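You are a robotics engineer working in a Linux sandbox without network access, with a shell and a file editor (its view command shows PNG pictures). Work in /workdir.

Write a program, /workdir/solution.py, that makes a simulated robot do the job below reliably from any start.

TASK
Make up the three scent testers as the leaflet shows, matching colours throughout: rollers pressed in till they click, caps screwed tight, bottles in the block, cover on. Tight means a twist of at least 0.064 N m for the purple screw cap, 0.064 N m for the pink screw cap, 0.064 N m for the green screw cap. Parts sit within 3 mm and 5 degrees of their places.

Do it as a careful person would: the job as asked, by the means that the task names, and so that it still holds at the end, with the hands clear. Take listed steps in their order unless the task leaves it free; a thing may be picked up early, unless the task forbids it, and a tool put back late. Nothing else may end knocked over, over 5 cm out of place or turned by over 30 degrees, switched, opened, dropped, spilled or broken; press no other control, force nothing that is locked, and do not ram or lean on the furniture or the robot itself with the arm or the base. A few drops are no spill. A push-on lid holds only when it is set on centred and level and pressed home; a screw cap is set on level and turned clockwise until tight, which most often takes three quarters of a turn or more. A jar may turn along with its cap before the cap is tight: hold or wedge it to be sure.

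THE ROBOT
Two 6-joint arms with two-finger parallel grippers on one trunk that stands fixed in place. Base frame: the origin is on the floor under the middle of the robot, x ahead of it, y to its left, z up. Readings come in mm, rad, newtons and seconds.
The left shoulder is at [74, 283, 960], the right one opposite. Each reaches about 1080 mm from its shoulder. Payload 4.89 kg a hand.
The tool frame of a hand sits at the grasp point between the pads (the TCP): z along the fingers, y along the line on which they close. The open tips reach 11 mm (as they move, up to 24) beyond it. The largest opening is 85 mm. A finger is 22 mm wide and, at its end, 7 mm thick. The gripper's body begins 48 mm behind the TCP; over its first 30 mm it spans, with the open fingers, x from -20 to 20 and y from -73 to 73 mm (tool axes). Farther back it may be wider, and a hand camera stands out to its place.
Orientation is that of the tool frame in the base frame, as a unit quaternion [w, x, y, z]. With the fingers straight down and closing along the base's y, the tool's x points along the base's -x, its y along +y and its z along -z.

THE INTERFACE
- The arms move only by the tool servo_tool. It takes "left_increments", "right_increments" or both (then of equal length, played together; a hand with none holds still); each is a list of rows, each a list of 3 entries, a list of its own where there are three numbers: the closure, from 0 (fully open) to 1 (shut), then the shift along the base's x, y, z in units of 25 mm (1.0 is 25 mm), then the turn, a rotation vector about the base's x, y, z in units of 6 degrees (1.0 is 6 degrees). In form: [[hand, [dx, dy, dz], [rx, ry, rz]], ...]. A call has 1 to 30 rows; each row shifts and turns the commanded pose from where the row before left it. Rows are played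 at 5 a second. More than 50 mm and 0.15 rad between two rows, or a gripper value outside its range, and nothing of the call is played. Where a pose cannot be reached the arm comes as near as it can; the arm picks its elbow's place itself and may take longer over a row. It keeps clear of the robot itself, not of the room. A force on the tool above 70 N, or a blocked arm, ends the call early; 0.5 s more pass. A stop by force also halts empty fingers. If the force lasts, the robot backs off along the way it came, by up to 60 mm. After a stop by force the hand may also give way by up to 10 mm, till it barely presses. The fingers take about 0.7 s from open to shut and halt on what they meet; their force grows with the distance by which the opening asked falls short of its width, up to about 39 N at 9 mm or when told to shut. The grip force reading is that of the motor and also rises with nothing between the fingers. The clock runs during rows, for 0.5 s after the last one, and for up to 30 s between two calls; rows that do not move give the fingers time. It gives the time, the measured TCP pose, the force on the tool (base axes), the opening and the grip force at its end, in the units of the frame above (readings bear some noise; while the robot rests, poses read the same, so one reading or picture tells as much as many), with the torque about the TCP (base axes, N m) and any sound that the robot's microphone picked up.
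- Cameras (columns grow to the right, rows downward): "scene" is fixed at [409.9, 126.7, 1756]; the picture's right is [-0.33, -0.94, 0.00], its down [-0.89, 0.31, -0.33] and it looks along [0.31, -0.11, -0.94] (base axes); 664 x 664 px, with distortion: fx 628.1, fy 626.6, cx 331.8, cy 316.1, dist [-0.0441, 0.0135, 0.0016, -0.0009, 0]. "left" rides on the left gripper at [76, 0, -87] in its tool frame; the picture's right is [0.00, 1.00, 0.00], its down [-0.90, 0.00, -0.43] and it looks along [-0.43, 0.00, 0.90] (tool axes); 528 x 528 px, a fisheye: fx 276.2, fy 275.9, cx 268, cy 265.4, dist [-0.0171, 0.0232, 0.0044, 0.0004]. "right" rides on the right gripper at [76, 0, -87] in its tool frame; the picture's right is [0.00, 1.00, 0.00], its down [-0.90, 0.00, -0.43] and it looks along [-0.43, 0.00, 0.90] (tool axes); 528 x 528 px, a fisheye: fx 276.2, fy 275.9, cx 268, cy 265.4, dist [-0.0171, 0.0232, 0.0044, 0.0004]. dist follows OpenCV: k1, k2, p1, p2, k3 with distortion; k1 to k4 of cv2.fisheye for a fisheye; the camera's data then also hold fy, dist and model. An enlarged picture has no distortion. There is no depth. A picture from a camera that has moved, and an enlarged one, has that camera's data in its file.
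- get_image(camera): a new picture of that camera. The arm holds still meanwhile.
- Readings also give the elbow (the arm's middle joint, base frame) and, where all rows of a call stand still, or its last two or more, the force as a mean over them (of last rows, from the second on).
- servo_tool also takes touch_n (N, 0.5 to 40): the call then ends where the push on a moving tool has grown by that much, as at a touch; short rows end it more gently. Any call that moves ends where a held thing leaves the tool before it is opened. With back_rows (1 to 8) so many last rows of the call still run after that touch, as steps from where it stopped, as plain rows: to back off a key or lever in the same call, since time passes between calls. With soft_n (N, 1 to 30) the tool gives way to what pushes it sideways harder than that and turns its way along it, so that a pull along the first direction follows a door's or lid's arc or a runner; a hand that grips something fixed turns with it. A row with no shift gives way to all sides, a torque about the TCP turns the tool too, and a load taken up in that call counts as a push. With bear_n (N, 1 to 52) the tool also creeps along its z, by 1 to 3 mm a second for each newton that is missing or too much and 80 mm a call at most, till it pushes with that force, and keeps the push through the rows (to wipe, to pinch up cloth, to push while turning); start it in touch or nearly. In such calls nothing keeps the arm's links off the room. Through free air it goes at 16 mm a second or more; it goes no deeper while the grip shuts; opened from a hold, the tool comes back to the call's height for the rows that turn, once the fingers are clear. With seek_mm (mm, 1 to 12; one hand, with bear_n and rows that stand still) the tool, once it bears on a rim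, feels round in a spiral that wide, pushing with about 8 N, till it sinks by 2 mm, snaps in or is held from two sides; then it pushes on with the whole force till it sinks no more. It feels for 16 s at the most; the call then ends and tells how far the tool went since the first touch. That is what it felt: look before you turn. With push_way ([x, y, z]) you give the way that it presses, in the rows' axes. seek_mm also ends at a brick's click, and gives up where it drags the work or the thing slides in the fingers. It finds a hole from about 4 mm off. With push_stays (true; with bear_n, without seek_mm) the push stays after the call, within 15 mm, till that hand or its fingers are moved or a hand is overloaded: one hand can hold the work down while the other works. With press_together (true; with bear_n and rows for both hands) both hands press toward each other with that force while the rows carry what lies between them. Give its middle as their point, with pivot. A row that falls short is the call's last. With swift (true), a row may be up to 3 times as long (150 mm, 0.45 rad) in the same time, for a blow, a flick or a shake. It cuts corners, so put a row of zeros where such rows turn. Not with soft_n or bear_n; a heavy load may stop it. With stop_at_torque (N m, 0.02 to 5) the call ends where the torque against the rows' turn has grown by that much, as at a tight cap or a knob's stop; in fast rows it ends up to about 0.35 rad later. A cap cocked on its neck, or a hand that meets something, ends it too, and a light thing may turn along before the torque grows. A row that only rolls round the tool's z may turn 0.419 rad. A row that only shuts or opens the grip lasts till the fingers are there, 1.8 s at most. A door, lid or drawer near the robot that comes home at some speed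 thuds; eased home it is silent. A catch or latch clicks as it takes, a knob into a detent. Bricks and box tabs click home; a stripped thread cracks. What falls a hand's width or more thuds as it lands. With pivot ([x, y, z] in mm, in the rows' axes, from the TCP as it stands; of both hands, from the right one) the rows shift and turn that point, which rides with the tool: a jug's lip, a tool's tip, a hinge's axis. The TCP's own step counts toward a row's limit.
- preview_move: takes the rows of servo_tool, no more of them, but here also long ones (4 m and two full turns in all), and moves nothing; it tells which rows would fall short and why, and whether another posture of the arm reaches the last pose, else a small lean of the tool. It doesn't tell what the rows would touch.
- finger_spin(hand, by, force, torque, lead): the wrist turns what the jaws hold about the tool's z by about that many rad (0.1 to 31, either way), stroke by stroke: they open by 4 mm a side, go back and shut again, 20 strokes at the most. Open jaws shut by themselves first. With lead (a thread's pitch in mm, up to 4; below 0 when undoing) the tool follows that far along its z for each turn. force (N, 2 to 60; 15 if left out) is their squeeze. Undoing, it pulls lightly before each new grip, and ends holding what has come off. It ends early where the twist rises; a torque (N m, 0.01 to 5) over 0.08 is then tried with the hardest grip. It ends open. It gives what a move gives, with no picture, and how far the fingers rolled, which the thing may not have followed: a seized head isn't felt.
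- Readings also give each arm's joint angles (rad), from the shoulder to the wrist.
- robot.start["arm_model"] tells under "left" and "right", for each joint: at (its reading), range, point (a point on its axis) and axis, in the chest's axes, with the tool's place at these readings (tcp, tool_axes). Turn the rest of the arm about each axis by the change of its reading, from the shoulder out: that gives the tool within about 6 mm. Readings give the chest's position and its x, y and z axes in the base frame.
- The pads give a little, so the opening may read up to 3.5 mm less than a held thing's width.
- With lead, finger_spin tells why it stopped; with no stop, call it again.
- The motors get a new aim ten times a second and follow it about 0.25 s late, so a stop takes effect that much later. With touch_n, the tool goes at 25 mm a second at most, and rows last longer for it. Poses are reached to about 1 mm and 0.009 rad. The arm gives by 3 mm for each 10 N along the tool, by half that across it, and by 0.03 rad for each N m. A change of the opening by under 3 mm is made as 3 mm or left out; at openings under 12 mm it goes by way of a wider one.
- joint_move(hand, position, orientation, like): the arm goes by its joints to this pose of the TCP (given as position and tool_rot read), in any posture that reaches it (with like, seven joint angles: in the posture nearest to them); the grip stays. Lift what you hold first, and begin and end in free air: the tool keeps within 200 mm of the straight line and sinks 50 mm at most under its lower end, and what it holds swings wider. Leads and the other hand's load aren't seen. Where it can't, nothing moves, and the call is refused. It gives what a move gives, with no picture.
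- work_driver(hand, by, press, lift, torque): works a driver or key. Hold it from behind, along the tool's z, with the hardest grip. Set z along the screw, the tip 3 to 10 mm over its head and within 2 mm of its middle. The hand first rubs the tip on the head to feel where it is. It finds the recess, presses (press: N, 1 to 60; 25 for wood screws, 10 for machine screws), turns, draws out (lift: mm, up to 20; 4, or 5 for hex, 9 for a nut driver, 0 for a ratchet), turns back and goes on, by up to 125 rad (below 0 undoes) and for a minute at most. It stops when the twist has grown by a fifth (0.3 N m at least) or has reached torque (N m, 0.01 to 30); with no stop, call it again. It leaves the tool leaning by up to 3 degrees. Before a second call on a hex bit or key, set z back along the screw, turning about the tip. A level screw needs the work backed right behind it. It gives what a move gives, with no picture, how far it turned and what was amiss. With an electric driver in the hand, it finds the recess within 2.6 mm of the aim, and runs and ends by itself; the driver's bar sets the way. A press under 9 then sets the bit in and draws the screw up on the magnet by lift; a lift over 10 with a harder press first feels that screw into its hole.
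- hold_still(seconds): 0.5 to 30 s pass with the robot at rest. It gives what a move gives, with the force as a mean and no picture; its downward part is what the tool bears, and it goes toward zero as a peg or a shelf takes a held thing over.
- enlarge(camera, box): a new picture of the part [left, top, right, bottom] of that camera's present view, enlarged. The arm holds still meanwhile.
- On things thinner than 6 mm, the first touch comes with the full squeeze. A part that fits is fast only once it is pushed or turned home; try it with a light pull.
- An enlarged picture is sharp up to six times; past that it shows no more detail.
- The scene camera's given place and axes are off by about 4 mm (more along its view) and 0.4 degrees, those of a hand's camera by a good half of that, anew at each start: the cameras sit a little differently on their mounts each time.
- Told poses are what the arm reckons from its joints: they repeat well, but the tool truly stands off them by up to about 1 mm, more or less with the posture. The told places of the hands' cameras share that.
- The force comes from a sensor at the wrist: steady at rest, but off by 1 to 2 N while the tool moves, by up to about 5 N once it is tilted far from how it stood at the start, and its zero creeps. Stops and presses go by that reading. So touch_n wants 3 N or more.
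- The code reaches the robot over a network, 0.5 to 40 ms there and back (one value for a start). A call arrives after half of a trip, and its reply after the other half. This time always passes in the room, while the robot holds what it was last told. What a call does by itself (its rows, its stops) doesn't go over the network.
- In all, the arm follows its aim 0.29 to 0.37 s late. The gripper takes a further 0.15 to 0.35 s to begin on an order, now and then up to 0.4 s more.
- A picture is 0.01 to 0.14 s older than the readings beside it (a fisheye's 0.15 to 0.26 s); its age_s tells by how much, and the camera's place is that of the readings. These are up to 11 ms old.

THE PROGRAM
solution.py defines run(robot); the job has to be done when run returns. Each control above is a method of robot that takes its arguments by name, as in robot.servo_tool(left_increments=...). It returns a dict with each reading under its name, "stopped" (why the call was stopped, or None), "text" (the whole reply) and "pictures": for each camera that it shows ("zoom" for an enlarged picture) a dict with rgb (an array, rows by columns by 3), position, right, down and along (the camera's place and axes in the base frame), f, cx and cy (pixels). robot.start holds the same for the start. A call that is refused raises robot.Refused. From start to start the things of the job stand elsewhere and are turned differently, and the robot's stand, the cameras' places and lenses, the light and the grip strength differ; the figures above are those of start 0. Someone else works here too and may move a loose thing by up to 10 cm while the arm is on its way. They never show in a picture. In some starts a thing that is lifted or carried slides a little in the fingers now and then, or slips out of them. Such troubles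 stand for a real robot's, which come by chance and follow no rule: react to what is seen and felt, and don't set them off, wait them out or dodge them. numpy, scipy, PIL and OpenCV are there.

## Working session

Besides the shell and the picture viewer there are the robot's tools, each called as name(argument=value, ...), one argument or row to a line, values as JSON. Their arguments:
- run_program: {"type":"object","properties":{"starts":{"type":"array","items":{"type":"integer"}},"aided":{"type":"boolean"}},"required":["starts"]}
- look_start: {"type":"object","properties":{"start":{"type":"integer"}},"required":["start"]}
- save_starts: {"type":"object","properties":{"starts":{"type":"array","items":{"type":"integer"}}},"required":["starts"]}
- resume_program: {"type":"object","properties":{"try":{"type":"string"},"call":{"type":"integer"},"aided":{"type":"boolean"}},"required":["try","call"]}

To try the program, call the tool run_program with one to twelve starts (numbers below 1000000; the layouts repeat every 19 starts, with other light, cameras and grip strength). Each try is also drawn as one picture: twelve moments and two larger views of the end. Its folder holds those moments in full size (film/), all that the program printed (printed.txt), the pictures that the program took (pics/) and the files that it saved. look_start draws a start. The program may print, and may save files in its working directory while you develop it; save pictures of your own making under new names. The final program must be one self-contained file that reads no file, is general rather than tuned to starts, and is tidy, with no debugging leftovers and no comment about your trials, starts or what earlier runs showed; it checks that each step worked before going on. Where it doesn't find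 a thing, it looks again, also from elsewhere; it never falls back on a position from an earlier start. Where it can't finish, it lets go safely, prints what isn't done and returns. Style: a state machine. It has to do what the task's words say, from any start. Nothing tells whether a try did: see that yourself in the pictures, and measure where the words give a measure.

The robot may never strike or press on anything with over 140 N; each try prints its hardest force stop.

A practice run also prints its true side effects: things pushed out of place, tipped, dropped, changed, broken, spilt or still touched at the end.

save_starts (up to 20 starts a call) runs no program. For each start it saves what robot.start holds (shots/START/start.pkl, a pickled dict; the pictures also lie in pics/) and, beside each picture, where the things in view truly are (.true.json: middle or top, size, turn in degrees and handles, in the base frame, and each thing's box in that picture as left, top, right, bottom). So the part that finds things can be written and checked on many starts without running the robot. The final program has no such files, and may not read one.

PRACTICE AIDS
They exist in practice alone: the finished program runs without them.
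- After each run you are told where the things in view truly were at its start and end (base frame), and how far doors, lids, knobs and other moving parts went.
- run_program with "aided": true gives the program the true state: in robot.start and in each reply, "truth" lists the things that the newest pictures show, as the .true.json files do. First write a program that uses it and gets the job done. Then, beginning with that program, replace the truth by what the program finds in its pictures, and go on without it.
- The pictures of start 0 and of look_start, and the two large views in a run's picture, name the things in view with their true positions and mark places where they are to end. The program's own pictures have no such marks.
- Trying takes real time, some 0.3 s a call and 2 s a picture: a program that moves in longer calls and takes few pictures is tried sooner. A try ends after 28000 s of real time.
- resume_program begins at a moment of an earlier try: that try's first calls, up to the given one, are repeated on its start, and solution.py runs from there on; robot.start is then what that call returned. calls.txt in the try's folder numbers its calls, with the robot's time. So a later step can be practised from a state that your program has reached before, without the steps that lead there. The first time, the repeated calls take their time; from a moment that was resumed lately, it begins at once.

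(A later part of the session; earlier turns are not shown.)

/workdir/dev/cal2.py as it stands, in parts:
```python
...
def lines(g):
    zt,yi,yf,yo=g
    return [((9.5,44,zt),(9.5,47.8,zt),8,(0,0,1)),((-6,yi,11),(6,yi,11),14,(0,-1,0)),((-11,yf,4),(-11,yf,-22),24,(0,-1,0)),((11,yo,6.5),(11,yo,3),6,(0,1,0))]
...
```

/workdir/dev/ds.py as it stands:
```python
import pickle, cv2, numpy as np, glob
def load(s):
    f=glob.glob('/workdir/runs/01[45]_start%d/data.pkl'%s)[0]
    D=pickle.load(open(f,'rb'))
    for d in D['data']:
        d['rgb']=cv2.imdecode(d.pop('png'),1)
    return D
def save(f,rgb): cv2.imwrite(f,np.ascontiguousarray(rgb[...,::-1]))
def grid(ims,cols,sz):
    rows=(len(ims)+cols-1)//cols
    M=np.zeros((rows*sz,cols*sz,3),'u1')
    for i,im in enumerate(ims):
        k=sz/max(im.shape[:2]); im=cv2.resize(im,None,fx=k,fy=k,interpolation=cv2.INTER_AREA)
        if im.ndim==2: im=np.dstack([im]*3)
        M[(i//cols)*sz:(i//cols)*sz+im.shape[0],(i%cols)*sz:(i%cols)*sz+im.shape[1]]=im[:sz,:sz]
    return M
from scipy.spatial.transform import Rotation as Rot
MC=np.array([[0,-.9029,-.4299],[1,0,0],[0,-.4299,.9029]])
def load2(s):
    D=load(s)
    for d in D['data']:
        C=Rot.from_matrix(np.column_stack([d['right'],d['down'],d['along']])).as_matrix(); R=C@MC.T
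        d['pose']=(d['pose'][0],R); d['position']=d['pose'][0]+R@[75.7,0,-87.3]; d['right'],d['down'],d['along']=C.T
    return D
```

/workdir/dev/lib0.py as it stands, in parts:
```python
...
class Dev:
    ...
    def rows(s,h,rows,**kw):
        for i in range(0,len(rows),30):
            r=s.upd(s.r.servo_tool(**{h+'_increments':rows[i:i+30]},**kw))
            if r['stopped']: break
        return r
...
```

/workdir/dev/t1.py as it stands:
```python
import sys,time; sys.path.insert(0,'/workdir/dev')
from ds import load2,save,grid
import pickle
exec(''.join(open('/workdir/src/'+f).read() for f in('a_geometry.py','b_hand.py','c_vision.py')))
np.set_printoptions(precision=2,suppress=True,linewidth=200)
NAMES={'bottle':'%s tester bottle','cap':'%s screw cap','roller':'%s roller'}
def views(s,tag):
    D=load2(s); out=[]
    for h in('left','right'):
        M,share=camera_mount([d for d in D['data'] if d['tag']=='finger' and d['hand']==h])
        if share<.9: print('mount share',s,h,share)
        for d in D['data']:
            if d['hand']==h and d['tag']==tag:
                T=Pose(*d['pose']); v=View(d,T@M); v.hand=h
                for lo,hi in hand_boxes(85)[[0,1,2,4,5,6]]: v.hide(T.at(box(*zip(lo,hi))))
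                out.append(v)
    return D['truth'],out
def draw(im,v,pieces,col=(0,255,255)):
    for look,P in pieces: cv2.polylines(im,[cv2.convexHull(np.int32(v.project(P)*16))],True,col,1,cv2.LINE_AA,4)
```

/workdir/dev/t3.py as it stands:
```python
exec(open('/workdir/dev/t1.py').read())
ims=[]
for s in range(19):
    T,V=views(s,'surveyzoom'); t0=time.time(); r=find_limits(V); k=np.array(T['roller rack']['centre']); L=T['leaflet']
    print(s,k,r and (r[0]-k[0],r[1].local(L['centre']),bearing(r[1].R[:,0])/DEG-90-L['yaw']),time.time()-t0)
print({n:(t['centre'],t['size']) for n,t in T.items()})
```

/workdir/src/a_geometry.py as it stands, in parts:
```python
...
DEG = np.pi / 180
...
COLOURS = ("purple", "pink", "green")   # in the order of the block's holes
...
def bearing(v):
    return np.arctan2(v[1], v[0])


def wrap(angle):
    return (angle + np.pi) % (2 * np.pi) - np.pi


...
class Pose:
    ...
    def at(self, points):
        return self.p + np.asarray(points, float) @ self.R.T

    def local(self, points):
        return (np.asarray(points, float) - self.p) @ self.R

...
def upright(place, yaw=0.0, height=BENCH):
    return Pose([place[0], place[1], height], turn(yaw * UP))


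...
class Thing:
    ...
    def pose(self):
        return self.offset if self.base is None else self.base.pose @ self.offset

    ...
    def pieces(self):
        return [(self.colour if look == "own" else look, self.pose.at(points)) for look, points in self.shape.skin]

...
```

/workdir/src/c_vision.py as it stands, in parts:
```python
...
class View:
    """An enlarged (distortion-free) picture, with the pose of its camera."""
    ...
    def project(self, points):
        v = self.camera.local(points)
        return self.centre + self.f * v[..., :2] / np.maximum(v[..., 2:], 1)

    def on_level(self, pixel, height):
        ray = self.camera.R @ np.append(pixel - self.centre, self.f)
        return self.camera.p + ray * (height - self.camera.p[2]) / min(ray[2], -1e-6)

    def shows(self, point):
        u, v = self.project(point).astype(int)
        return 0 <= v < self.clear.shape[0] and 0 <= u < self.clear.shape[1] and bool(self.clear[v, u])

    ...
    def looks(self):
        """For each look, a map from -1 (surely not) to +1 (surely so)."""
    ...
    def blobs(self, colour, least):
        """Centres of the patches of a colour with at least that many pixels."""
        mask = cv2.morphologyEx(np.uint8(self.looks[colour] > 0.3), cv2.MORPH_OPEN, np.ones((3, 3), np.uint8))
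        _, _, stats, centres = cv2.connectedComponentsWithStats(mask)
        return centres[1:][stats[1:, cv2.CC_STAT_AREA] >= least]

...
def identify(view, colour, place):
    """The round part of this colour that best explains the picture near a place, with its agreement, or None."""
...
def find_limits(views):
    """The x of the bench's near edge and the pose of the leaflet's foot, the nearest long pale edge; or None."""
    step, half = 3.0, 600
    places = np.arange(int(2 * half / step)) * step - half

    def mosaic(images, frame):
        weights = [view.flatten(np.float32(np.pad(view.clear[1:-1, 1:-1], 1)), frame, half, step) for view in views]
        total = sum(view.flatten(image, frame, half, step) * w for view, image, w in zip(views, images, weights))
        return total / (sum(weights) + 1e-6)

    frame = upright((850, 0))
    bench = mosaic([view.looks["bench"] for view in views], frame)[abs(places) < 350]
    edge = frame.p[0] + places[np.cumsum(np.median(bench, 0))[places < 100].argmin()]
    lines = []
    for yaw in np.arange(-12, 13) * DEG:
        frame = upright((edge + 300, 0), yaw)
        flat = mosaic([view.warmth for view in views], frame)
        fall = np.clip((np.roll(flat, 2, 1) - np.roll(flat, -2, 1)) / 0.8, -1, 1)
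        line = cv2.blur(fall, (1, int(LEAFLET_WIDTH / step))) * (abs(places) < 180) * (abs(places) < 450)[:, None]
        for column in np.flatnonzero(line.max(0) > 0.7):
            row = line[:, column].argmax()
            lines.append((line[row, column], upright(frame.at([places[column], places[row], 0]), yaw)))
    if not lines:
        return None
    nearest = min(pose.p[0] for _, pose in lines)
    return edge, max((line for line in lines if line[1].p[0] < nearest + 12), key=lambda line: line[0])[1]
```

```bash
cd /workdir/src; python3 - <<'EOF'
s=open('c_vision.py').read()
i=s.index('        for column in np.flatnonzero(line.max(0) > 0.7):')
s=s[:i]+'''        row, column = np.unravel_index((line - 0.001 * places).argmax(), line.shape)
        lines.append((line[row, column], places[column], upright(frame.at([places[column], places[row], 0]), yaw)))
    contrast, _, foot = max(lines, key=lambda line: line[0] - 0.001 * line[1])
    return (edge, foot) if contrast > 0.6 else None
'''
s=s.replace("the nearest long pale edge; or None.","a long pale edge; or None.")
open('c_vision.py','w').write(s)
EOF
sed -i '$d' ../dev/t3.py; sed 's/return (edge, foot) if/print(round(float(contrast),2),end=" "); return (edge, foot) if/' -i c_vision.py; python3 ../dev/t3.py | cut -c1-120; sed 's/print(round(float(contrast),2),end=" "); //' -i c_vision.py
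cat > ../dev/t4.py <<'EOF'
exec(open('/workdir/dev/t1.py').read())
def crop(v,P,mm,k):
    u=v.project(P); r=int(mm*v.f/v.camera.local(P)[2]); x0,y0=(u-r).astype(int)
    A=np.array([[k,0,-k*x0],[0,k,-k*y0]],float)
    w=View(dict(rgb=cv2.warpAffine(v.rgb,A,(int(2*r*k),)*2,flags=cv2.INTER_CUBIC),f=v.f*k,cx=(v.centre[0]-x0)*k,cy=(v.centre[1]-y0)*k),v.camera)
    w.clear=cv2.warpAffine(v.clear,A,(int(2*r*k),)*2,flags=cv2.INTER_NEAREST); return w
ims=[]; rows=[]
for s in eval(sys.argv[1]):
    T,V=views(s,sys.argv[2])
    for v in V:
        for c in COLOURS:
            for kind in NAMES:
                t=T[NAMES[kind]%c]; P=np.array(t['centre']); u=v.project(P)
                if u.min()<40 or u.max()>490 or not v.shows(P): continue
                w=crop(v,P,55,2.5*v.camera.local(P)[2]/v.f); bl=[w.on_level(b,763) for b in w.blobs(c,40)]; bl=[b for b in bl if np.hypot(*(b-P)[:2])<25]
                if not bl: print(s,c,kind,'no blob'); continue
                t0=time.time(); th,area,sh=identify(w,c,min(bl,key=lambda b:np.hypot(*(b-P)[:2])))
                e=th.middle-P; ey=wrap(bearing(th.pose.R[:,2])-t['yaw']*DEG)/DEG if th.lying else 0
                if kind=='cap': ey=(ey+90)%180-90
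                ok=th.kind==kind and th.lying==(kind!='bottle') and abs(ey)<25 and np.hypot(*e[:2])<4
                rows.append((kind,ok,*e[:2],ey,area,sh[c],sh['pale'],sh['glass'],time.time()-t0))
                if not ok:
                    print(s,c,kind,'->',th,th.lying,e,round(ey),round(area),{k:round(x,2) for k,x in sh.items()}); im=w.rgb.copy(); draw(im,w,th.pieces()); ims.append(im)
for kind in NAMES:
    r=np.array([x[1:] for x in rows if x[0]==kind],float); g=r[r[:,0]>0]; print(kind,len(r),len(g),'sd',g[:,1:4].std(0),'area',np.percentile(g[:,4],[2,50]),'shares',np.percentile(g[:,5:8],[2,50],axis=0).T.ravel(),'t',r[:,-1].mean().round(2))
if ims: save('/tmp/a.png',grid(ims[:40],8,230))
EOF
time python3 ../dev/t4.py "range(0,19,3)" surveyzoom
```

```text
1.0 0 [ 800. -140.  756.] (np.float64(-229.0), array([ 86.27,   1.35, 120.  ]), np.float64(-1.0)) 0.3072388172149658
1.0 1 [ 900. -190.  756.] (np.float64(-233.0), array([ 85.71,  -1.89, 120.  ]), np.float64(0.0)) 0.23585081100463867
1.0 2 [ 850. -290.  756.] (np.float64(-207.0), array([ 85.29,  -1.64, 120.  ]), np.float64(1.0)) 0.2532024383544922
0.99 3 [ 850. -140.  756.] (np.float64(-207.0), array([ 89.,   0., 120.]), np.float64(0.0)) 0.275341272354126
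1.0 4 [ 900. -240.  756.] (np.float64(-209.0), array([ 90.45,  -2.44, 120.  ]), np.float64(0.0)) 0.2452392578125
1.0 5 [ 800. -240.  756.] (np.float64(-205.0), array([ 90.03,  -4.69, 120.  ]), np.float64(-1.0)) 0.232313871383667
1.0 6 [ 900. -190.  756.] (np.float64(-209.0), array([ 87.41,  -2.75, 120.  ]), np.float64(0.0)) 0.2509744167327881
1.0 7 [ 800. -190.  756.] (np.float64(-208.0), array([ 92.43,  -3.65, 120.  ]), np.float64(0.0)) 0.2524693012237549
1.0 8 [900. -90. 756.] (np.float64(-206.0), array([ 87.51,   0.35, 120.  ]), np.float64(-1.0)) 0.24730372428894043
1.0 9 [ 850. -240.  756.] (np.float64(-207.0), array([ 87.3 ,  -0.01, 120.  ]), np.float64(0.0)) 0.23321247100830078
1.0 10 [ 950. -190.  756.] (np.float64(-208.0), array([ 86.91,  -4.97, 120.  ]), np.float64(0.0)) 0.2542598247528076
0.99 11 [900. -90. 756.] (np.float64(-209.0), array([ 89.07,  -0.27, 120.  ]), np.float64(-1.0)) 0.24021267890930176
1.0 12 [ 800. -190.  756.] (np.float64(-205.0), array([ 88.,  -1., 120.]), np.float64(-1.0)) 0.22325849533081055
0.99 13 [850. -90. 756.] (np.float64(-207.0), array([ 90.07,  -0.3 , 120.  ]), np.float64(-1.0)) 0.2366931438446045
0.99 14 [ 850. -290.  756.] (np.float64(-207.0), array([ 85.93,  -1.8 , 120.  ]), np.float64(1.0)) 0.2350757122039795
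0.99 15 [ 900. -140.  756.] (np.float64(-209.0), array([ 88.,   0., 120.]), np.float64(0.0)) 0.24555349349975586
0.98 16 [ 750. -140.  756.] (np.float64(-206.0), array([ 91.,   0., 120.]), np.float64(0.0)) 0.21848821640014648
1.0 17 [ 800. -240.  756.] (np.float64(-205.0), array([ 89.23,   0.92, 120.  ]), np.float64(1.0)) 0.21666836738586426
0.99 18 [ 850. -140.  756.] (np.float64(-207.0), array([ 33.28, 358.05, 120.  ]), np.float64(-6.0)) 0.26217150688171387
6 purple bottle -> purple bottle False [-0.    4.62  0.  ] 0 343 {'glass': np.float64(0.25), 'purple': np.float64(0.4)}
6 green bottle -> green bottle False [0.01 5.   0.  ] 0 480 {'glass': np.float64(0.35), 'green': np.float64(0.5)}
12 purple roller -> purple roller True [ 3.49 -2.66  0.2 ] 0 158 {'purple': np.float64(0.54), 'pale': np.float64(0.51)}
15 purple bottle no blob
18 pink roller -> pink bottle True [54.53 17.51  5.5 ] -65 438 {'pink': np.float64(0.92), 'glass': np.float64(-0.5)}
bottle 34 32 sd [0.98 1.58 0.  ] area [  2.42 274.83] shares [-0.69  0.24  0.    0.    0.03  0.29] t 0.07
cap 39 39 sd [0.93 1.37 2.02] area [587.11 779.7 ] shares [0.64 0.83 0.   0.   0.   0.  ] t 0.06
roller 40 38 sd [0.72 1.54 1.94] area [122.02 201.16] shares [0.52 0.74 0.12 0.51 0.   0.  ] t 0.07
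real	0m9.524s
user	0m9.649s
sys	0m0.092s
```

```bash
cd /workdir/src; python3 - <<'EOF'
s=open('c_vision.py').read()
s=s.replace("return total / (sum(weights) + 1e-6)","return np.where(sum(weights) > 0.5, total, np.nan) / (sum(weights) + 1e-6)")
s=s.replace("bench = mosaic([view.looks[\"bench\"] for view in views], frame)[abs(places) < 350]","bench = np.nan_to_num(mosaic([view.looks[\"bench\"] for view in views], frame))[abs(places) < 350]")
s=s.replace("fall = np.clip((np.roll(flat, 2, 1) - np.roll(flat, -2, 1)) / 0.8, -1, 1)","fall = np.clip(np.nan_to_num(np.roll(flat, 2, 1) - np.roll(flat, -2, 1)) / 0.8, -1, 1)")
open('c_vision.py','w').write(s)
EOF
python3 ../dev/t3.py | cut -c1-120 | tail -3; cd ../dev; python3 - <<'EOF'
from ds import *
import collections
A=collections.defaultdict(list)
for s in range(19):
    T=load(s)['truth']; k=np.array(T['leaflet']['centre'])-[89,0,0]
    for n,t in T.items():
        if 'size' in t and not any(c in n for c in('purple','pink','green')): A[n].append([*(np.array(t['centre'])-k)[:2],*t['size'],t['foot_top_z'][1],t['yaw']])
for n,a in A.items():
    a=np.array(a); print('%-24s'%n,len(a),'x',a[:,0].min(),a[:,0].max(),'y',a[:,1].min(),a[:,1].max(),'size',a[0,2:5],'top',a[0,5],'yaw',a[0,6])
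EOF
```

```text
16 [ 750. -140.  756.] (np.float64(-206.0), array([ 91.,   0., 120.]), np.float64(0.0)) 0.33710503578186035
17 [ 800. -240.  756.] (np.float64(-205.0), array([ 89.23,   0.92, 120.  ]), np.float64(1.0)) 0.28780341148376465
18 [ 850. -140.  756.] (np.float64(-207.0), array([ 33.28, 358.05, 120.  ]), np.float64(-6.0)) 0.3603072166442871
tester block             19 x -217.0 -55.0 y -59.0 149.0 size [144.  54.  30.] top 780.0 yaw 59.0
clear cover              19 x -167.0 -25.0 y 140.0 347.0 size [144.  54.  78.] top 828.0 yaw 117.0
roller rack              19 x -77.0 -45.0 y -221.0 -200.0 size [125.  44.  13.] top 763.0 yaw -90.0
record card              19 x 121.0 153.0 y 233.0 254.0 size [ 95. 135.   0.] top 751.0 yaw -88.0
paper straw              19 x 138.0 245.0 y 142.0 419.0 size [102.   7.   7.] top 759.0 yaw 176.0
instruction card         19 x 157.0 189.0 y 382.0 403.0 size [130. 178.   0.] top 752.0 yaw -90.0
scent menu               19 x 148.0 195.0 y 392.0 524.0 size [127. 178.   0.] top 751.0 yaw -91.0
metal sheet              19 x 152.0 184.0 y -369.0 -348.0 size [325. 245.   1.] top 751.0 yaw -93.0
leaflet                  19 x 89.0 89.0 y 0.0 0.0 size [330. 178. 239.] top 989.0 yaw -93.0
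spray head               9 x 259.0 280.0 y -23.0 -4.0 size [22. 22. 82.] top 842.0 yaw -50.0
candle jar               18 x 212.0 244.0 y -282.0 -261.0 size [81. 81. 94.] top 845.0 yaw -20.0
scent strip              10 x 261.0 329.0 y -554.0 -159.0 size [105.  12.   1.] top 751.0 yaw 8.0
jigger                   6 x 256.0 273.0 y 216.0 234.0 size [40. 40. 85.] top 835.0 yaw -90.0
spray bottle             5 x 258.0 280.0 y -25.0 -4.0 size [38. 38. 80.] top 830.0 yaw -50.0
```

```bash
cd /workdir && ls -la . src dev && cat src/a_geometry.py
```

```text
.:
total 44
drwxr-xr-x  8 agent agent 4096 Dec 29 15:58 .
drwxr-xr-x 22 root  root  4096 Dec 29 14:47 ..
drwxr-xr-x  2 agent agent 4096 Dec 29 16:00 dev
-rw-r--r--  1 agent agent  492 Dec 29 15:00 mont.py
drwxr-xr-x  2 agent agent 4096 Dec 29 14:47 pics
drwxr-xr-x 33 agent agent 4096 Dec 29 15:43 runs
drwxr-xr-x 21 agent agent 4096 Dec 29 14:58 shots
-rw-r--r--  1 agent agent 6046 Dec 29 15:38 solution.py
drwxr-xr-x  2 agent agent 4096 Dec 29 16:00 src
drwxr-xr-x  3 agent agent 4096 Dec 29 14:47 start0

dev:
total 1684
drwxr-xr-x 2 agent agent    4096 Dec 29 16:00 .
drwxr-xr-x 8 agent agent    4096 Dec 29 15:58 ..
-rw-r--r-- 1 agent agent    4541 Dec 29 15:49 cal.pkl
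-rw-r--r-- 1 agent agent    2474 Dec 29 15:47 cal.py
-rw-r--r-- 1 agent agent    7581 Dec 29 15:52 cal2.pkl
-rw-r--r-- 1 agent agent    2981 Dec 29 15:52 cal2.py
-rw-r--r-- 1 agent agent 1589360 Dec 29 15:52 col.pkl
-rw-r--r-- 1 agent agent     997 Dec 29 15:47 col.py
-rw-r--r-- 1 agent agent    2144 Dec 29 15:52 col2.py
-rw-r--r-- 1 agent agent    1550 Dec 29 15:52 col3.py
-rw-r--r-- 1 agent agent    1065 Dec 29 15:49 ds.py
-rw-r--r-- 1 agent agent     893 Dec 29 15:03 e1.py
-rw-r--r-- 1 agent agent    1552 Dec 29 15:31 e10.py
-rw-r--r-- 1 agent agent     598 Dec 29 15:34 e11.py
-rw-r--r-- 1 agent agent    1377 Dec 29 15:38 e12.py
-rw-r--r-- 1 agent agent    1489 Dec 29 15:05 e2.py
-rw-r--r-- 1 agent agent    1840 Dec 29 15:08 e3.py
-rw-r--r-- 1 agent agent    2328 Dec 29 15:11 e4.py
-rw-r--r-- 1 agent agent     858 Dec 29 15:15 e5.py
-rw-r--r-- 1 agent agent     545 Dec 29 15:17 e6.py
-rw-r--r-- 1 agent agent     688 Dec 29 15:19 e7.py
-rw-r--r-- 1 agent agent     717 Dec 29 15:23 e8.py
-rw-r--r-- 1 agent agent    1163 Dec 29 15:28 e9.py
-rw-r--r-- 1 agent agent     895 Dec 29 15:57 haze.py
-rw-r--r-- 1 agent agent    4669 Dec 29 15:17 lib0.py
-rw-r--r-- 1 agent agent    1658 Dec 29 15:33 meas.py
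-rw-r--r-- 1 agent agent     982 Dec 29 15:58 t1.py
-rw-r--r-- 1 agent agent    1058 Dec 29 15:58 t2.py
-rw-r--r-- 1 agent agent     296 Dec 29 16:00 t3.py
-rw-r--r-- 1 agent agent    1889 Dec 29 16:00 t4.py

src:
total 36
drwxr-xr-x 2 agent agent  4096 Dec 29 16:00 .
drwxr-xr-x 8 agent agent  4096 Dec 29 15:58 ..
-rw-r--r-- 1 agent agent  6856 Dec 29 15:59 a_geometry.py
-rw-r--r-- 1 agent agent  2375 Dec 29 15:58 b_hand.py
-rw-r--r-- 1 agent agent 14596 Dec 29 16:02 c_vision.py
"""Make up three scent testers: bottles into the block, rollers pressed in, caps screwed tight, cover on.

Lengths are in mm, angles in rad and places in the robot's base frame unless said otherwise.
A part's own frame has its origin at its foot and z upward, as the part stands when assembled.
"""
import itertools
from collections import Counter, namedtuple
from functools import cached_property

import cv2
import numpy as np
from scipy.optimize import least_squares
from scipy.spatial.transform import Rotation

DEG = np.pi / 180
UP = np.array([0.0, 0.0, 1.0])
BENCH = 750.0                           # height of the bench top
COLOURS = ("purple", "pink", "green")   # in the order of the block's holes


class Trouble(Exception):
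    """A step did not go as it should."""


# ---------------------------------------------------------------------------------------------- geometry

def unit(v):
    return np.asarray(v, float) / max(np.linalg.norm(v), 1e-12)


def heading(angle):
    return np.array([np.cos(angle), np.sin(angle), 0.0])


def bearing(v):
    return np.arctan2(v[1], v[0])


def wrap(angle):
    return (angle + np.pi) % (2 * np.pi) - np.pi


def turn(vector):
    return cv2.Rodrigues(np.asarray(vector, float))[0]


def turn_between(start, end):
    return Rotation.from_matrix(end @ start.T).as_rotvec()


def tool(azimuth, lean=0.0):
    """Tool axes with the camera's side toward the azimuth and the fingers swung from straight down toward it."""
    x = np.cos(lean) * heading(azimuth) + np.sin(lean) * UP
    z = np.sin(lean) * heading(azimuth) - np.cos(lean) * UP
    return np.column_stack([x, heading(azimuth - np.pi / 2), z])


class Pose:
    """A place p with axes R."""

    def __init__(self, p=(0, 0, 0), R=np.eye(3)):
        self.p, self.R = np.array(p, float), R

    def __matmul__(self, other):
        return Pose(self.at(other.p), self.R @ other.R)

    def inverse(self):
        return Pose(-self.p @ self.R, self.R.T)

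    def at(self, points):
        return self.p + np.asarray(points, float) @ self.R.T

    def local(self, points):
        return (np.asarray(points, float) - self.p) @ self.R

    def moved(self, shift):
        return Pose(self.p + shift, self.R)

    def backed(self, distance):
        return self.moved(-distance * self.R[:, 2])

    def lifted_to(self, height):
        return self.moved(UP * max(height - self.p[2], 0))

    def varied(self, x):
        """Shifted by x[:3] and turned by x[3:] in its own axes."""
        return self @ Pose(x[:3], turn(x[3:]))


def upright(place, yaw=0.0, height=BENCH):
    return Pose([place[0], place[1], height], turn(yaw * UP))


def box(x, y, z):
    return np.array(list(itertools.product(x, y, z)), float)


def rings(*profile):
    """Points round the z axis for each (height, radius)."""
    angles = np.arange(0, 360, 12) * DEG
    return np.concatenate([np.column_stack([r * np.cos(angles), r * np.sin(angles), np.full(len(angles), z)])
                           for z, r in profile])


def shell(x, y, z, spacing):
    """Points over the sides and top of a box, as balls (x, y, z, radius) without size."""
    points = box(*(np.linspace(a, b, int((b - a) / spacing) + 2) for a, b in (x, y, z)))
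    outer = np.isin(points[:, 0], x) | np.isin(points[:, 1], y) | (points[:, 2] == z[1])
    return np.column_stack([points[outer], np.zeros(outer.sum())])


def beads(*spans):
    """Balls (x, y, z, radius) that fill each stretch (from, to, radius) of the z axis."""
    return np.array([[0, 0, z, r] for a, b, r in spans
                     for z in np.linspace(a + r / 2, b - r / 2, int((b - a) / r * 1.5) + 1)])


# ---------------------------------------------------------------------------------------------- the parts

BLOCK_TOP, HOLE_FLOOR, HOLE_PITCH, COVER_SEAT = 30.0, 8.0, 42.0, 16.0   # heights over the block's foot
MOUTH, ROLLER_SEAT, CAP_REST, CAP_HOME = 58.0, 50.0, 51.0, 46.5         # heights over a bottle's foot
LEAFLET_WIDTH = 330.0

# size: length, width, height; skin: convex pieces with their look ("own" is the part's colour); bulk: balls
Shape = namedtuple("Shape", "size skin bulk")
SHAPES = {
    "bottle": Shape((25, 25, 58),
                    [("glass", rings((0, 12), (3, 12.5))), ("own", rings((3, 12.6), (34, 12.6))),
                     ("glass", rings((34, 12.5), (38, 12.5), (45, 8.3))), ("glass", rings((45, 8.3), (58, 8.3)))],
                    beads((0, 40, 12.5), (44, 56, 8.3))),
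    "roller": Shape((15, 15, 23.4),
                    [("pale", rings((0, 4.8), (1, 5.5), (8, 5.5))), ("own", rings((8, 7.5), (18, 6.7), (19.5, 5.4))),
                     (None, rings((19.5, 4.7), (21.8, 3.7), (23.4, 1)))],
                    beads((0, 8, 5.5), (8, 20, 7.5))),
    "cap": Shape((23, 23, 31), [("own", rings((0, 11.5), (29.7, 11.5), (31, 10.2)))], beads((2, 29, 11.7))),
    "block": Shape((144, 54, 30),
                   [(colour, box((x - 16, x + 16), (-22.3, -16.3), (BLOCK_TOP,)))
                    for colour, x in zip(COLOURS, (-HOLE_PITCH, 0, HOLE_PITCH))],
                   np.vstack([shell((-72, 72), (-27, 27), (4, 16), 12), shell((-68, 68), (-23, 23), (22, 30), 9)])),
    "cover": Shape((144, 54, 78), [], shell((-72, 72), (-27, 27), (0, 78), 12)),
    "rack": Shape((125, 44, 13), [], shell((-62.5, 62.5), (-22, 22), (5, 13), 9)),
}


class Thing:
    """A part, resting on the bench or riding on a base: another part or a hand."""

    def __init__(self, kind, colour=None, pose=None):
        self.kind, self.colour, self.shape = kind, colour, SHAPES[kind]
        self.base, self.offset = None, pose

    def __str__(self):
        return f"{self.colour} {self.kind}" if self.colour else self.kind

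    @property
    def pose(self):
        return self.offset if self.base is None else self.base.pose @ self.offset

    @property
    def middle(self):
        return self.pose.at(UP * self.shape.size[2] / 2)

    @property
    def lying(self):
        return abs(self.pose.R[2, 2]) < 0.5

    def put(self, pose, base=None):
        self.base, self.offset = base, pose if base is None else base.pose.inverse() @ pose

    def rides_on(self, other):
        return self.base is other or isinstance(self.base, Thing) and self.base.rides_on(other)

    def pieces(self):
        return [(self.colour if look == "own" else look, self.pose.at(points)) for look, points in self.shape.skin]

    def balls(self):
        return np.column_stack([self.pose.at(self.shape.bulk[:, :3]), self.shape.bulk[:, 3]])


def lying_pose(kind, place, yaw):
    """A round part on its side with its middle over the place and its top end toward the yaw."""
    width, _, length = SHAPES[kind].size
    axes = turn(yaw * UP) @ turn([0, (94 if kind == "roller" else 90) * DEG, 0])
    return Pose([place[0], place[1], BENCH + width / 2 - 0.3 * (kind == "roller")], axes).backed(length / 2)
```

```bash
cd /workdir && cat src/b_hand.py && cat src/c_vision.py
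```

```text
# ---------------------------------------------------------------------------------------------- the robot's build

SIDES = {"left": 1, "right": -1}
CAMERA = Pose([75.7, 0, -87.3], np.array([[0, -0.9029, -0.4299], [1, 0, 0], [0, -0.4299, 0.9029]]))
OPEN = 85.0
ROLL_LIMIT = 2.95

Posture = namedtuple("Posture", "stretch roll flat joints")


def tip_reach(width):
    """How far the fingertips stand beyond the TCP at this opening."""
    return np.sqrt(57.15 ** 2 - (width / 2 - 5.9) ** 2) - 32.85


def finger_boxes(width):
    """Lower and upper corners, in tool axes, of the boxes that make up the finger on the +y side."""
    y, tip = width / 2, tip_reach(width)
    return np.array([[[-11, y, tip - 38], [11, y + 7, tip]],
                     [[-8, y, tip - 38], [8, y + 14, tip - 7]],
                     [[-20, y + 2, -42], [20, min(y + 38, 73), tip - 38]],
                     [[-20, 14, -100], [20, 67 + width / 14, -42]]])


def hand_boxes(width):
    finger = finger_boxes(width)
    body = [[[-36, -36, -100], [36, 36, -75]], [[-20, -14, -75], [20, 14, -48]],
            [[38, -16, -127], [101, 16, -85]], [[-55, -20, -124], [-30, 20, -84]]]
    return np.concatenate([finger, np.sort(finger * [1, -1, 1], axis=1), body])


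def posture(side, pose):
    """The arm at a tool pose: cosine of the elbow's bend, wrist roll, nearness to the flat wrist, and joint places."""
    shoulder = np.array([60, 420 * side, 960.0])
    z = pose.R[:, 2]
    wrist = pose.p - 242 * z
    span = wrist - shoulder
    out = heading(bearing(span) + side * np.arcsin(min(134 / np.hypot(span[0], span[1]), 1)))
    across = np.array([-out[1], out[0], 0])
    link = unit((z @ out) * UP - z[2] * out)
    knuckle = wrist - 100 * link
    r, h = (knuckle - shoulder) @ out, knuckle[2] - shoulder[2]
    stretch = (r * r + h * h - 425 ** 2 - 392 ** 2) / (2 * 425 * 392)
    rise = np.arctan2(h, r) + np.arcsin(392 * np.sqrt(max(1 - stretch ** 2, 0)) / np.hypot(r, h))
    elbow = shoulder + 425 * (np.cos(rise) * out + np.sin(rise) * UP)
    joints = [pose.p - 100 * z, wrist - 15 * z, knuckle - 15 * link, shoulder + r * out + h * UP, elbow]
    return Posture(stretch, np.arctan2(link @ pose.R[:, 1], -link @ pose.R[:, 0]), abs(z @ across), np.array(joints))


def reachable(state):
    return state.stretch < 0.95 and abs(state.roll) < ROLL_LIMIT + 0.05 and state.flat < 0.98


# ---------------------------------------------------------------------------------------------- seeing

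def ramp(*values):
    """+1 where all the values are well over zero, -1 where one is well under."""
    return np.clip(np.minimum.reduce(values), -1, 1).astype(np.float32)


class View:
    """An enlarged (distortion-free) picture, with the pose of its camera."""

    def __init__(self, picture, camera):
        self.rgb, self.f, self.camera = picture["rgb"], picture["f"], camera
        self.centre = np.array([picture["cx"], picture["cy"]])
        self.clear = np.ones(self.rgb.shape[:2], np.uint8)

    def project(self, points):
        v = self.camera.local(points)
        return self.centre + self.f * v[..., :2] / np.maximum(v[..., 2:], 1)

    def on_level(self, pixel, height):
        ray = self.camera.R @ np.append(pixel - self.centre, self.f)
        return self.camera.p + ray * (height - self.camera.p[2]) / min(ray[2], -1e-6)

    def shows(self, point):
        u, v = self.project(point).astype(int)
        return 0 <= v < self.clear.shape[0] and 0 <= u < self.clear.shape[1] and bool(self.clear[v, u])

    def hide(self, points):
        """Disregard what lies behind the convex body with these corners."""
        outline = cv2.convexHull(self.project(points).astype(np.int32))
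        cv2.fillConvexPoly(self.clear, outline, 0)
        cv2.polylines(self.clear, [outline], True, 0, 5)

    def flatten(self, image, frame, half, step):
        """The image as it would lie in the xy plane of a frame, out to half each way; rows follow y."""
        corners = np.array([[-1, -1], [1, -1], [1, 1], [-1, 1]], np.float32)
        pixels = self.project(frame.at(np.column_stack([corners * 40, np.zeros(4)]))).astype(np.float32)
        warp = cv2.getPerspectiveTransform((corners * 40 + half) / np.float32(step), pixels)
        return cv2.warpPerspective(image, warp, (int(2 * half / step),) * 2,
                                   flags=cv2.INTER_LINEAR | cv2.WARP_INVERSE_MAP, borderMode=cv2.BORDER_REPLICATE)

    @cached_property
    def tones(self):
        """Log ratios of red to green and of green to blue, and log brightness."""
        red, green, blue = cv2.split(np.log(cv2.GaussianBlur(self.rgb.astype(np.float32), (0, 0), 0.9) + 8))
        return red - green - 0.02, green - blue - 0.04, (red + green + blue) / 3

    @cached_property
    def warmth(self):
        """Log saturation toward the bench's own hue, which the clear cover lowers."""
        a, b, _ = self.tones
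        return np.log(np.maximum(a + 0.6 * b, 0) + 0.08)

    @cached_property
    def looks(self):
        """For each look, a map from -1 (surely not) to +1 (surely so)."""
        a, b, light = self.tones
        bench = (a > 0.08) & (b > 0.3 * a) & (b < 1.2 * a) & (light > 4)
        usual_warmth, usual_light = ((np.median(self.warmth[bench]), np.median(light[bench]))
                                     if bench.mean() > 0.03 else (-0.6, 4.9))
        green, violet, blue = (-a - 0.14) / 0.08, (0.2 * a - b - 0.07) / 0.06, (-b - 0.55 * a - 0.1) / 0.04
        plain = np.minimum(-green, -violet)
        maps = {"green": ramp(green, b / 0.05),
                "purple": ramp(violet, blue, (a + 0.02) / 0.05),
                "pink": ramp(violet, -blue, (a - 0.08) / 0.05),
                "wood": ramp((b - 1.25 * a - 0.04) / 0.05, (b - 0.16) / 0.05, plain, (a + 0.03) / 0.04),
                "pale": ramp((usual_warmth - 0.75 - self.warmth) / 0.25, plain, (light - usual_light + 1) / 0.2),
                "glass": 0.5 * ramp(np.maximum((usual_light - 0.7 - light) / 0.2, (b - 0.42) / 0.08), plain),
                "bench": ramp((a - 0.06) / 0.04, (1.3 * a - b) / 0.04, plain)}
        return {look: value * self.clear for look, value in maps.items()}

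    def blobs(self, colour, least):
        """Centres of the patches of a colour with at least that many pixels."""
        mask = cv2.morphologyEx(np.uint8(self.looks[colour] > 0.3), cv2.MORPH_OPEN, np.ones((3, 3), np.uint8))
        _, _, stats, centres = cv2.connectedComponentsWithStats(mask)
        return centres[1:][stats[1:, cv2.CC_STAT_AREA] >= least]

    def paint(self, pieces):
        """Lay convex pieces over the picture, the first on top; gives for each look [agreement, pixels]."""
        free, sums = self.clear.copy(), {}
        for look, points in pieces:
            pixels = self.project(points)
            left, top = np.maximum(pixels.min(0), 0).astype(int)
            right, bottom = np.minimum(pixels.max(0) + 2, free.shape[::-1]).astype(int)
            if right <= left or bottom <= top:
                continue
            window = free[top:bottom, left:right]
            mask = np.zeros_like(window)
            cv2.fillConvexPoly(mask, cv2.convexHull(np.int32((pixels - (left, top)) * 16)), 1, shift=4)
            mask &= window
            window -= mask
            if look:
                count = cv2.countNonZero(mask)
                mean = cv2.mean(self.looks[look][top:bottom, left:right], mask)[0]
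                sums[look] = sums.get(look, 0) + np.array([mean * count, count])
        return sums

    def fit(self, pieces, frame, steps, finest=0.03):
        """Vary the pieces in the axes of a frame, by steps that shrink, till they explain the picture best.

        Gives their motion, the agreement summed in square mm, and the mean agreement of each look."""
        pieces = sorted(pieces, key=lambda piece: (np.ptp(piece[1][:, 2]) < 0.01,
                                                   np.linalg.norm(piece[1].mean(0) - self.camera.p)))
        local = [(look, frame.local(points)) for look, points in pieces]

        def judge(x):
            varied = frame.varied(x)
            sums = self.paint([(look, varied.at(points)) for look, points in local])
            return sum(total for total, _ in sums.values()), sums

        x, scale = np.zeros(6), 1.0
        best, sums = judge(x)
        while scale >= finest:
            before = best
            for axis, sign in itertools.product(np.flatnonzero(steps), (1, -1)):
                for _ in range(6):
                    trial = x + np.eye(6)[axis] * sign * scale * steps[axis]
                    score, trial_sums = judge(trial)
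                    if score <= best:
                        break
                    x, best, sums = trial, score, trial_sums
            if best - before < 0.002 * abs(best) + 1:
                scale /= 2
        pixel = self.camera.local(frame.p)[2] / self.f
        shares = Counter({look: total / count for look, (total, count) in sums.items() if count > 10})
        return frame.varied(x) @ frame.inverse(), best * pixel ** 2, shares


def fit_edges(model, spread, reaches):
    """Find the six numbers x that lay straight edges on rising slopes of the pictures.

    model(x) lists (image, pixels on the edges, pixels further along them, pixels beside them on the high side).
    Gives x and the share of the points that have a slope right under them."""
    x = np.zeros(6)
    for reach in reaches:
        found, offsets = [], np.arange(-reach, reach + 0.1, 0.5)
        for image, on, further, beside in model(x):
            normal = (further - on)[:, ::-1] * [1, -1]
            normal *= (np.sign(np.sum((beside - on) * normal, 1)) / np.linalg.norm(normal, axis=1))[:, None]
            track = np.float32(on[:, None] + offsets[:, None] * normal[:, None])
            profile = cv2.remap(image, track, None, cv2.INTER_LINEAR, borderMode=cv2.BORDER_REPLICATE)
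            slope = cv2.GaussianBlur(np.gradient(profile, axis=1), (13, 5), 2, sigmaY=1)
            weight = np.maximum(slope - 0.7 * slope.max(1, keepdims=True), 0)
            weight *= abs(offsets - offsets[slope.argmax(1), None]) < 4
            seen = weight.sum(1) > 0
            found.append((on + (weight @ offsets / (weight.sum(1) + 1e-9))[:, None] * normal, normal, seen))

        def misses(x):
            return np.concatenate([np.sum((part[1] - edge) * normal, 1)[seen]
                                   for part, (edge, normal, seen) in zip(model(x), found)])

        x = least_squares(lambda x: np.append(misses(x) * 5 / reach, x / spread), x, loss="soft_l1", x_scale=spread).x
    return x, np.sum(abs(misses(x)) < 2) / sum(len(seen) for _, _, seen in found)


def edge_points(*edges):
    """Points on straight edges (from, to, outward, count), further along them, and beside them."""
    on = np.concatenate([np.linspace(a, b, n) for a, b, _, n in edges])
    along = np.concatenate([[unit(np.subtract(b, a))] * n for a, b, _, n in edges])
    return np.array([on, on + along, on + np.concatenate([[out] * n for _, _, out, n in edges])])


def camera_mount(pictures):
    """The camera's true pose on the hand, from pictures of the open finger on the -y and on the +y side."""
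    outline = edge_points(((9.5, 44, 9.85), (9.5, 47.8, 9.85), (0, 0, 1), 8),
                          ((-6, 42.66, 11), (6, 42.66, 11), (0, -1, 0), 14),
                          ((-11, 42.71, 4), (-11, 42.71, -22), (0, -1, 0), 24),
                          ((11, 49.27, 6.5), (11, 49.27, 3), (0, 1, 0), 6))
    reds = [np.float32(picture["rgb"][..., 0]) for picture in pictures]

    def model(x):
        return [(red, *View(picture, CAMERA.varied(x)).project(outline * [1, side, 1]))
                for red, picture, side in zip(reds, pictures, (-1, 1))]

    x, share = fit_edges(model, np.array([3, 3, 3, 0.005, 0.005, 0.005]), (60, 25, 10, 5))
    return CAMERA.varied(x), share


def find_rectangle(view, image, kind, near, half, allowed):
    """Search round a place for the top face of a box that is lower in the image than its surroundings.

    Gives the box's pose and the contrast along its outline, from 0 to 1."""
    length, width, height = SHAPES[kind].size
    step, best = 2.0, (0.0, None)
    grid = np.stack(np.meshgrid(*[np.arange(int(2 * half / step)) * step - half] * 2, 0), -1)[:, :, 0]
    for yaw in np.arange(0, 180, 3) * DEG:
        frame = upright(near, yaw, BENCH + height)
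        flat, score = view.flatten(image, frame, half, step), 0
        for axis, across, run in ((0, width, (int(length / step) | 1, 1)), (1, length, (1, int(width / step) | 1))):
            rise = cv2.blur(np.clip((np.roll(flat, -2, axis) - np.roll(flat, 2, axis)) / 0.3, -1, 1), run)
            shift = int(across / 2 / step)
            score = score + (np.roll(rise, -shift, axis) - np.roll(rise, shift, axis)) * (0.3, 0.2)[axis]
        score *= allowed(frame.at(grid))
        peak = np.unravel_index(score.argmax(), score.shape)
        if score[peak] > best[0]:
            best = score[peak], upright(frame.at(grid[peak]), yaw)
    return best[1], best[0]


def trace_cover(view, pose, spread):
    """The cover's pose refined from the outline of its top, and the share of that outline found."""
    x, y, z = np.array(SHAPES["cover"].size) / (2, 2, 1)
    outline = edge_points(*[((-x + 3, s * y, z), (x - 3, s * y, z), (0, s, 0), 30) for s in (-1, 1)],
                          *[((s * x, -y + 3, z), (s * x, y - 3, z), (s, 0, 0), 15) for s in (-1, 1)])
    outline = outline[:, [view.shows(point) for point in pose.at(outline[0])]]
    if outline.shape[1] < 20:
        return pose, 0.0
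    scale = view.f / np.linalg.norm(pose.at([0, 0, z]) - view.camera.p)
    change, share = fit_edges(lambda v: [(view.warmth, *view.project(pose.varied(v).at(outline)))],
                              np.maximum(spread, 1e-5), [max(mm * scale, 4) for mm in (7, 3, 1.2)])
    return pose.varied(change), share


def resting_poses(kind, place):
    """The ways in which a round part may rest at a place, each as a list of poses to start a fit from."""
    ways = [[lying_pose(kind, place, yaw) for yaw in np.arange(0, 360, 30) * DEG]]
    if kind == "bottle":
        ways[0] = [pose.moved(10 * pose.R[:, 2]) for pose in ways[0]]
    return ways + [[upright(place)]]


def settle(view, thing, finest=0.03, riders=()):
    """Slide and turn a thing on the bench till it fits the picture; gives the agreement as View.fit does."""
    yaw_step = 0.03 if thing.kind == "block" else 0.2 * thing.lying
    motion, area, shares = view.fit([piece for part in (thing, *riders) for piece in part.pieces()],
                                    upright(thing.middle, bearing(thing.pose.R[:, 2 * thing.lying]), thing.middle[2]),
                                    (3, 3, 0, 0, 0, yaw_step), finest)
    thing.put(motion @ thing.pose)
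    return area, shares


def identify(view, colour, place):
    """The round part of this colour that best explains the picture near a place, with its agreement, or None."""
    best = None
    for kind in ("cap", "roller", "bottle"):
        for poses in resting_poses(kind, place):
            things = [Thing(kind, colour, pose) for pose in poses]
            things.sort(key=lambda thing: -view.fit(thing.pieces(), thing.pose, np.zeros(6), 2)[1])
            for thing in things[:2]:
                area, shares = settle(view, thing, 0.12)
                if best is None or area > best[1]:
                    best = thing, area, shares
    return best


def find_limits(views):
    """The x of the bench's near edge and the pose of the leaflet's foot, a long pale edge; or None."""
    step, half = 3.0, 600
    places = np.arange(int(2 * half / step)) * step - half

    def mosaic(images, frame):
        weights = [view.flatten(np.float32(np.pad(view.clear[1:-1, 1:-1], 1)), frame, half, step) for view in views]
        total = sum(view.flatten(image, frame, half, step) * w for view, image, w in zip(views, images, weights))
        return np.where(sum(weights) > 0.5, total, np.nan) / (sum(weights) + 1e-6)

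    frame = upright((850, 0))
    bench = np.nan_to_num(mosaic([view.looks["bench"] for view in views], frame))[abs(places) < 350]
    edge = frame.p[0] + places[np.cumsum(np.median(bench, 0))[places < 100].argmin()]
    lines = []
    for yaw in np.arange(-12, 13) * DEG:
        frame = upright((edge + 300, 0), yaw)
        flat = mosaic([view.warmth for view in views], frame)
        fall = np.clip(np.nan_to_num(np.roll(flat, 2, 1) - np.roll(flat, -2, 1)) / 0.8, -1, 1)
        line = cv2.blur(fall, (1, int(LEAFLET_WIDTH / step))) * (abs(places) < 180) * (abs(places) < 450)[:, None]
        row, column = np.unravel_index((line - 0.001 * places).argmax(), line.shape)
        lines.append((line[row, column], places[column], upright(frame.at([places[column], places[row], 0]), yaw)))
    contrast, _, foot = max(lines, key=lambda line: line[0] - 0.001 * line[1])
    return (edge, foot) if contrast > 0.6 else None
```

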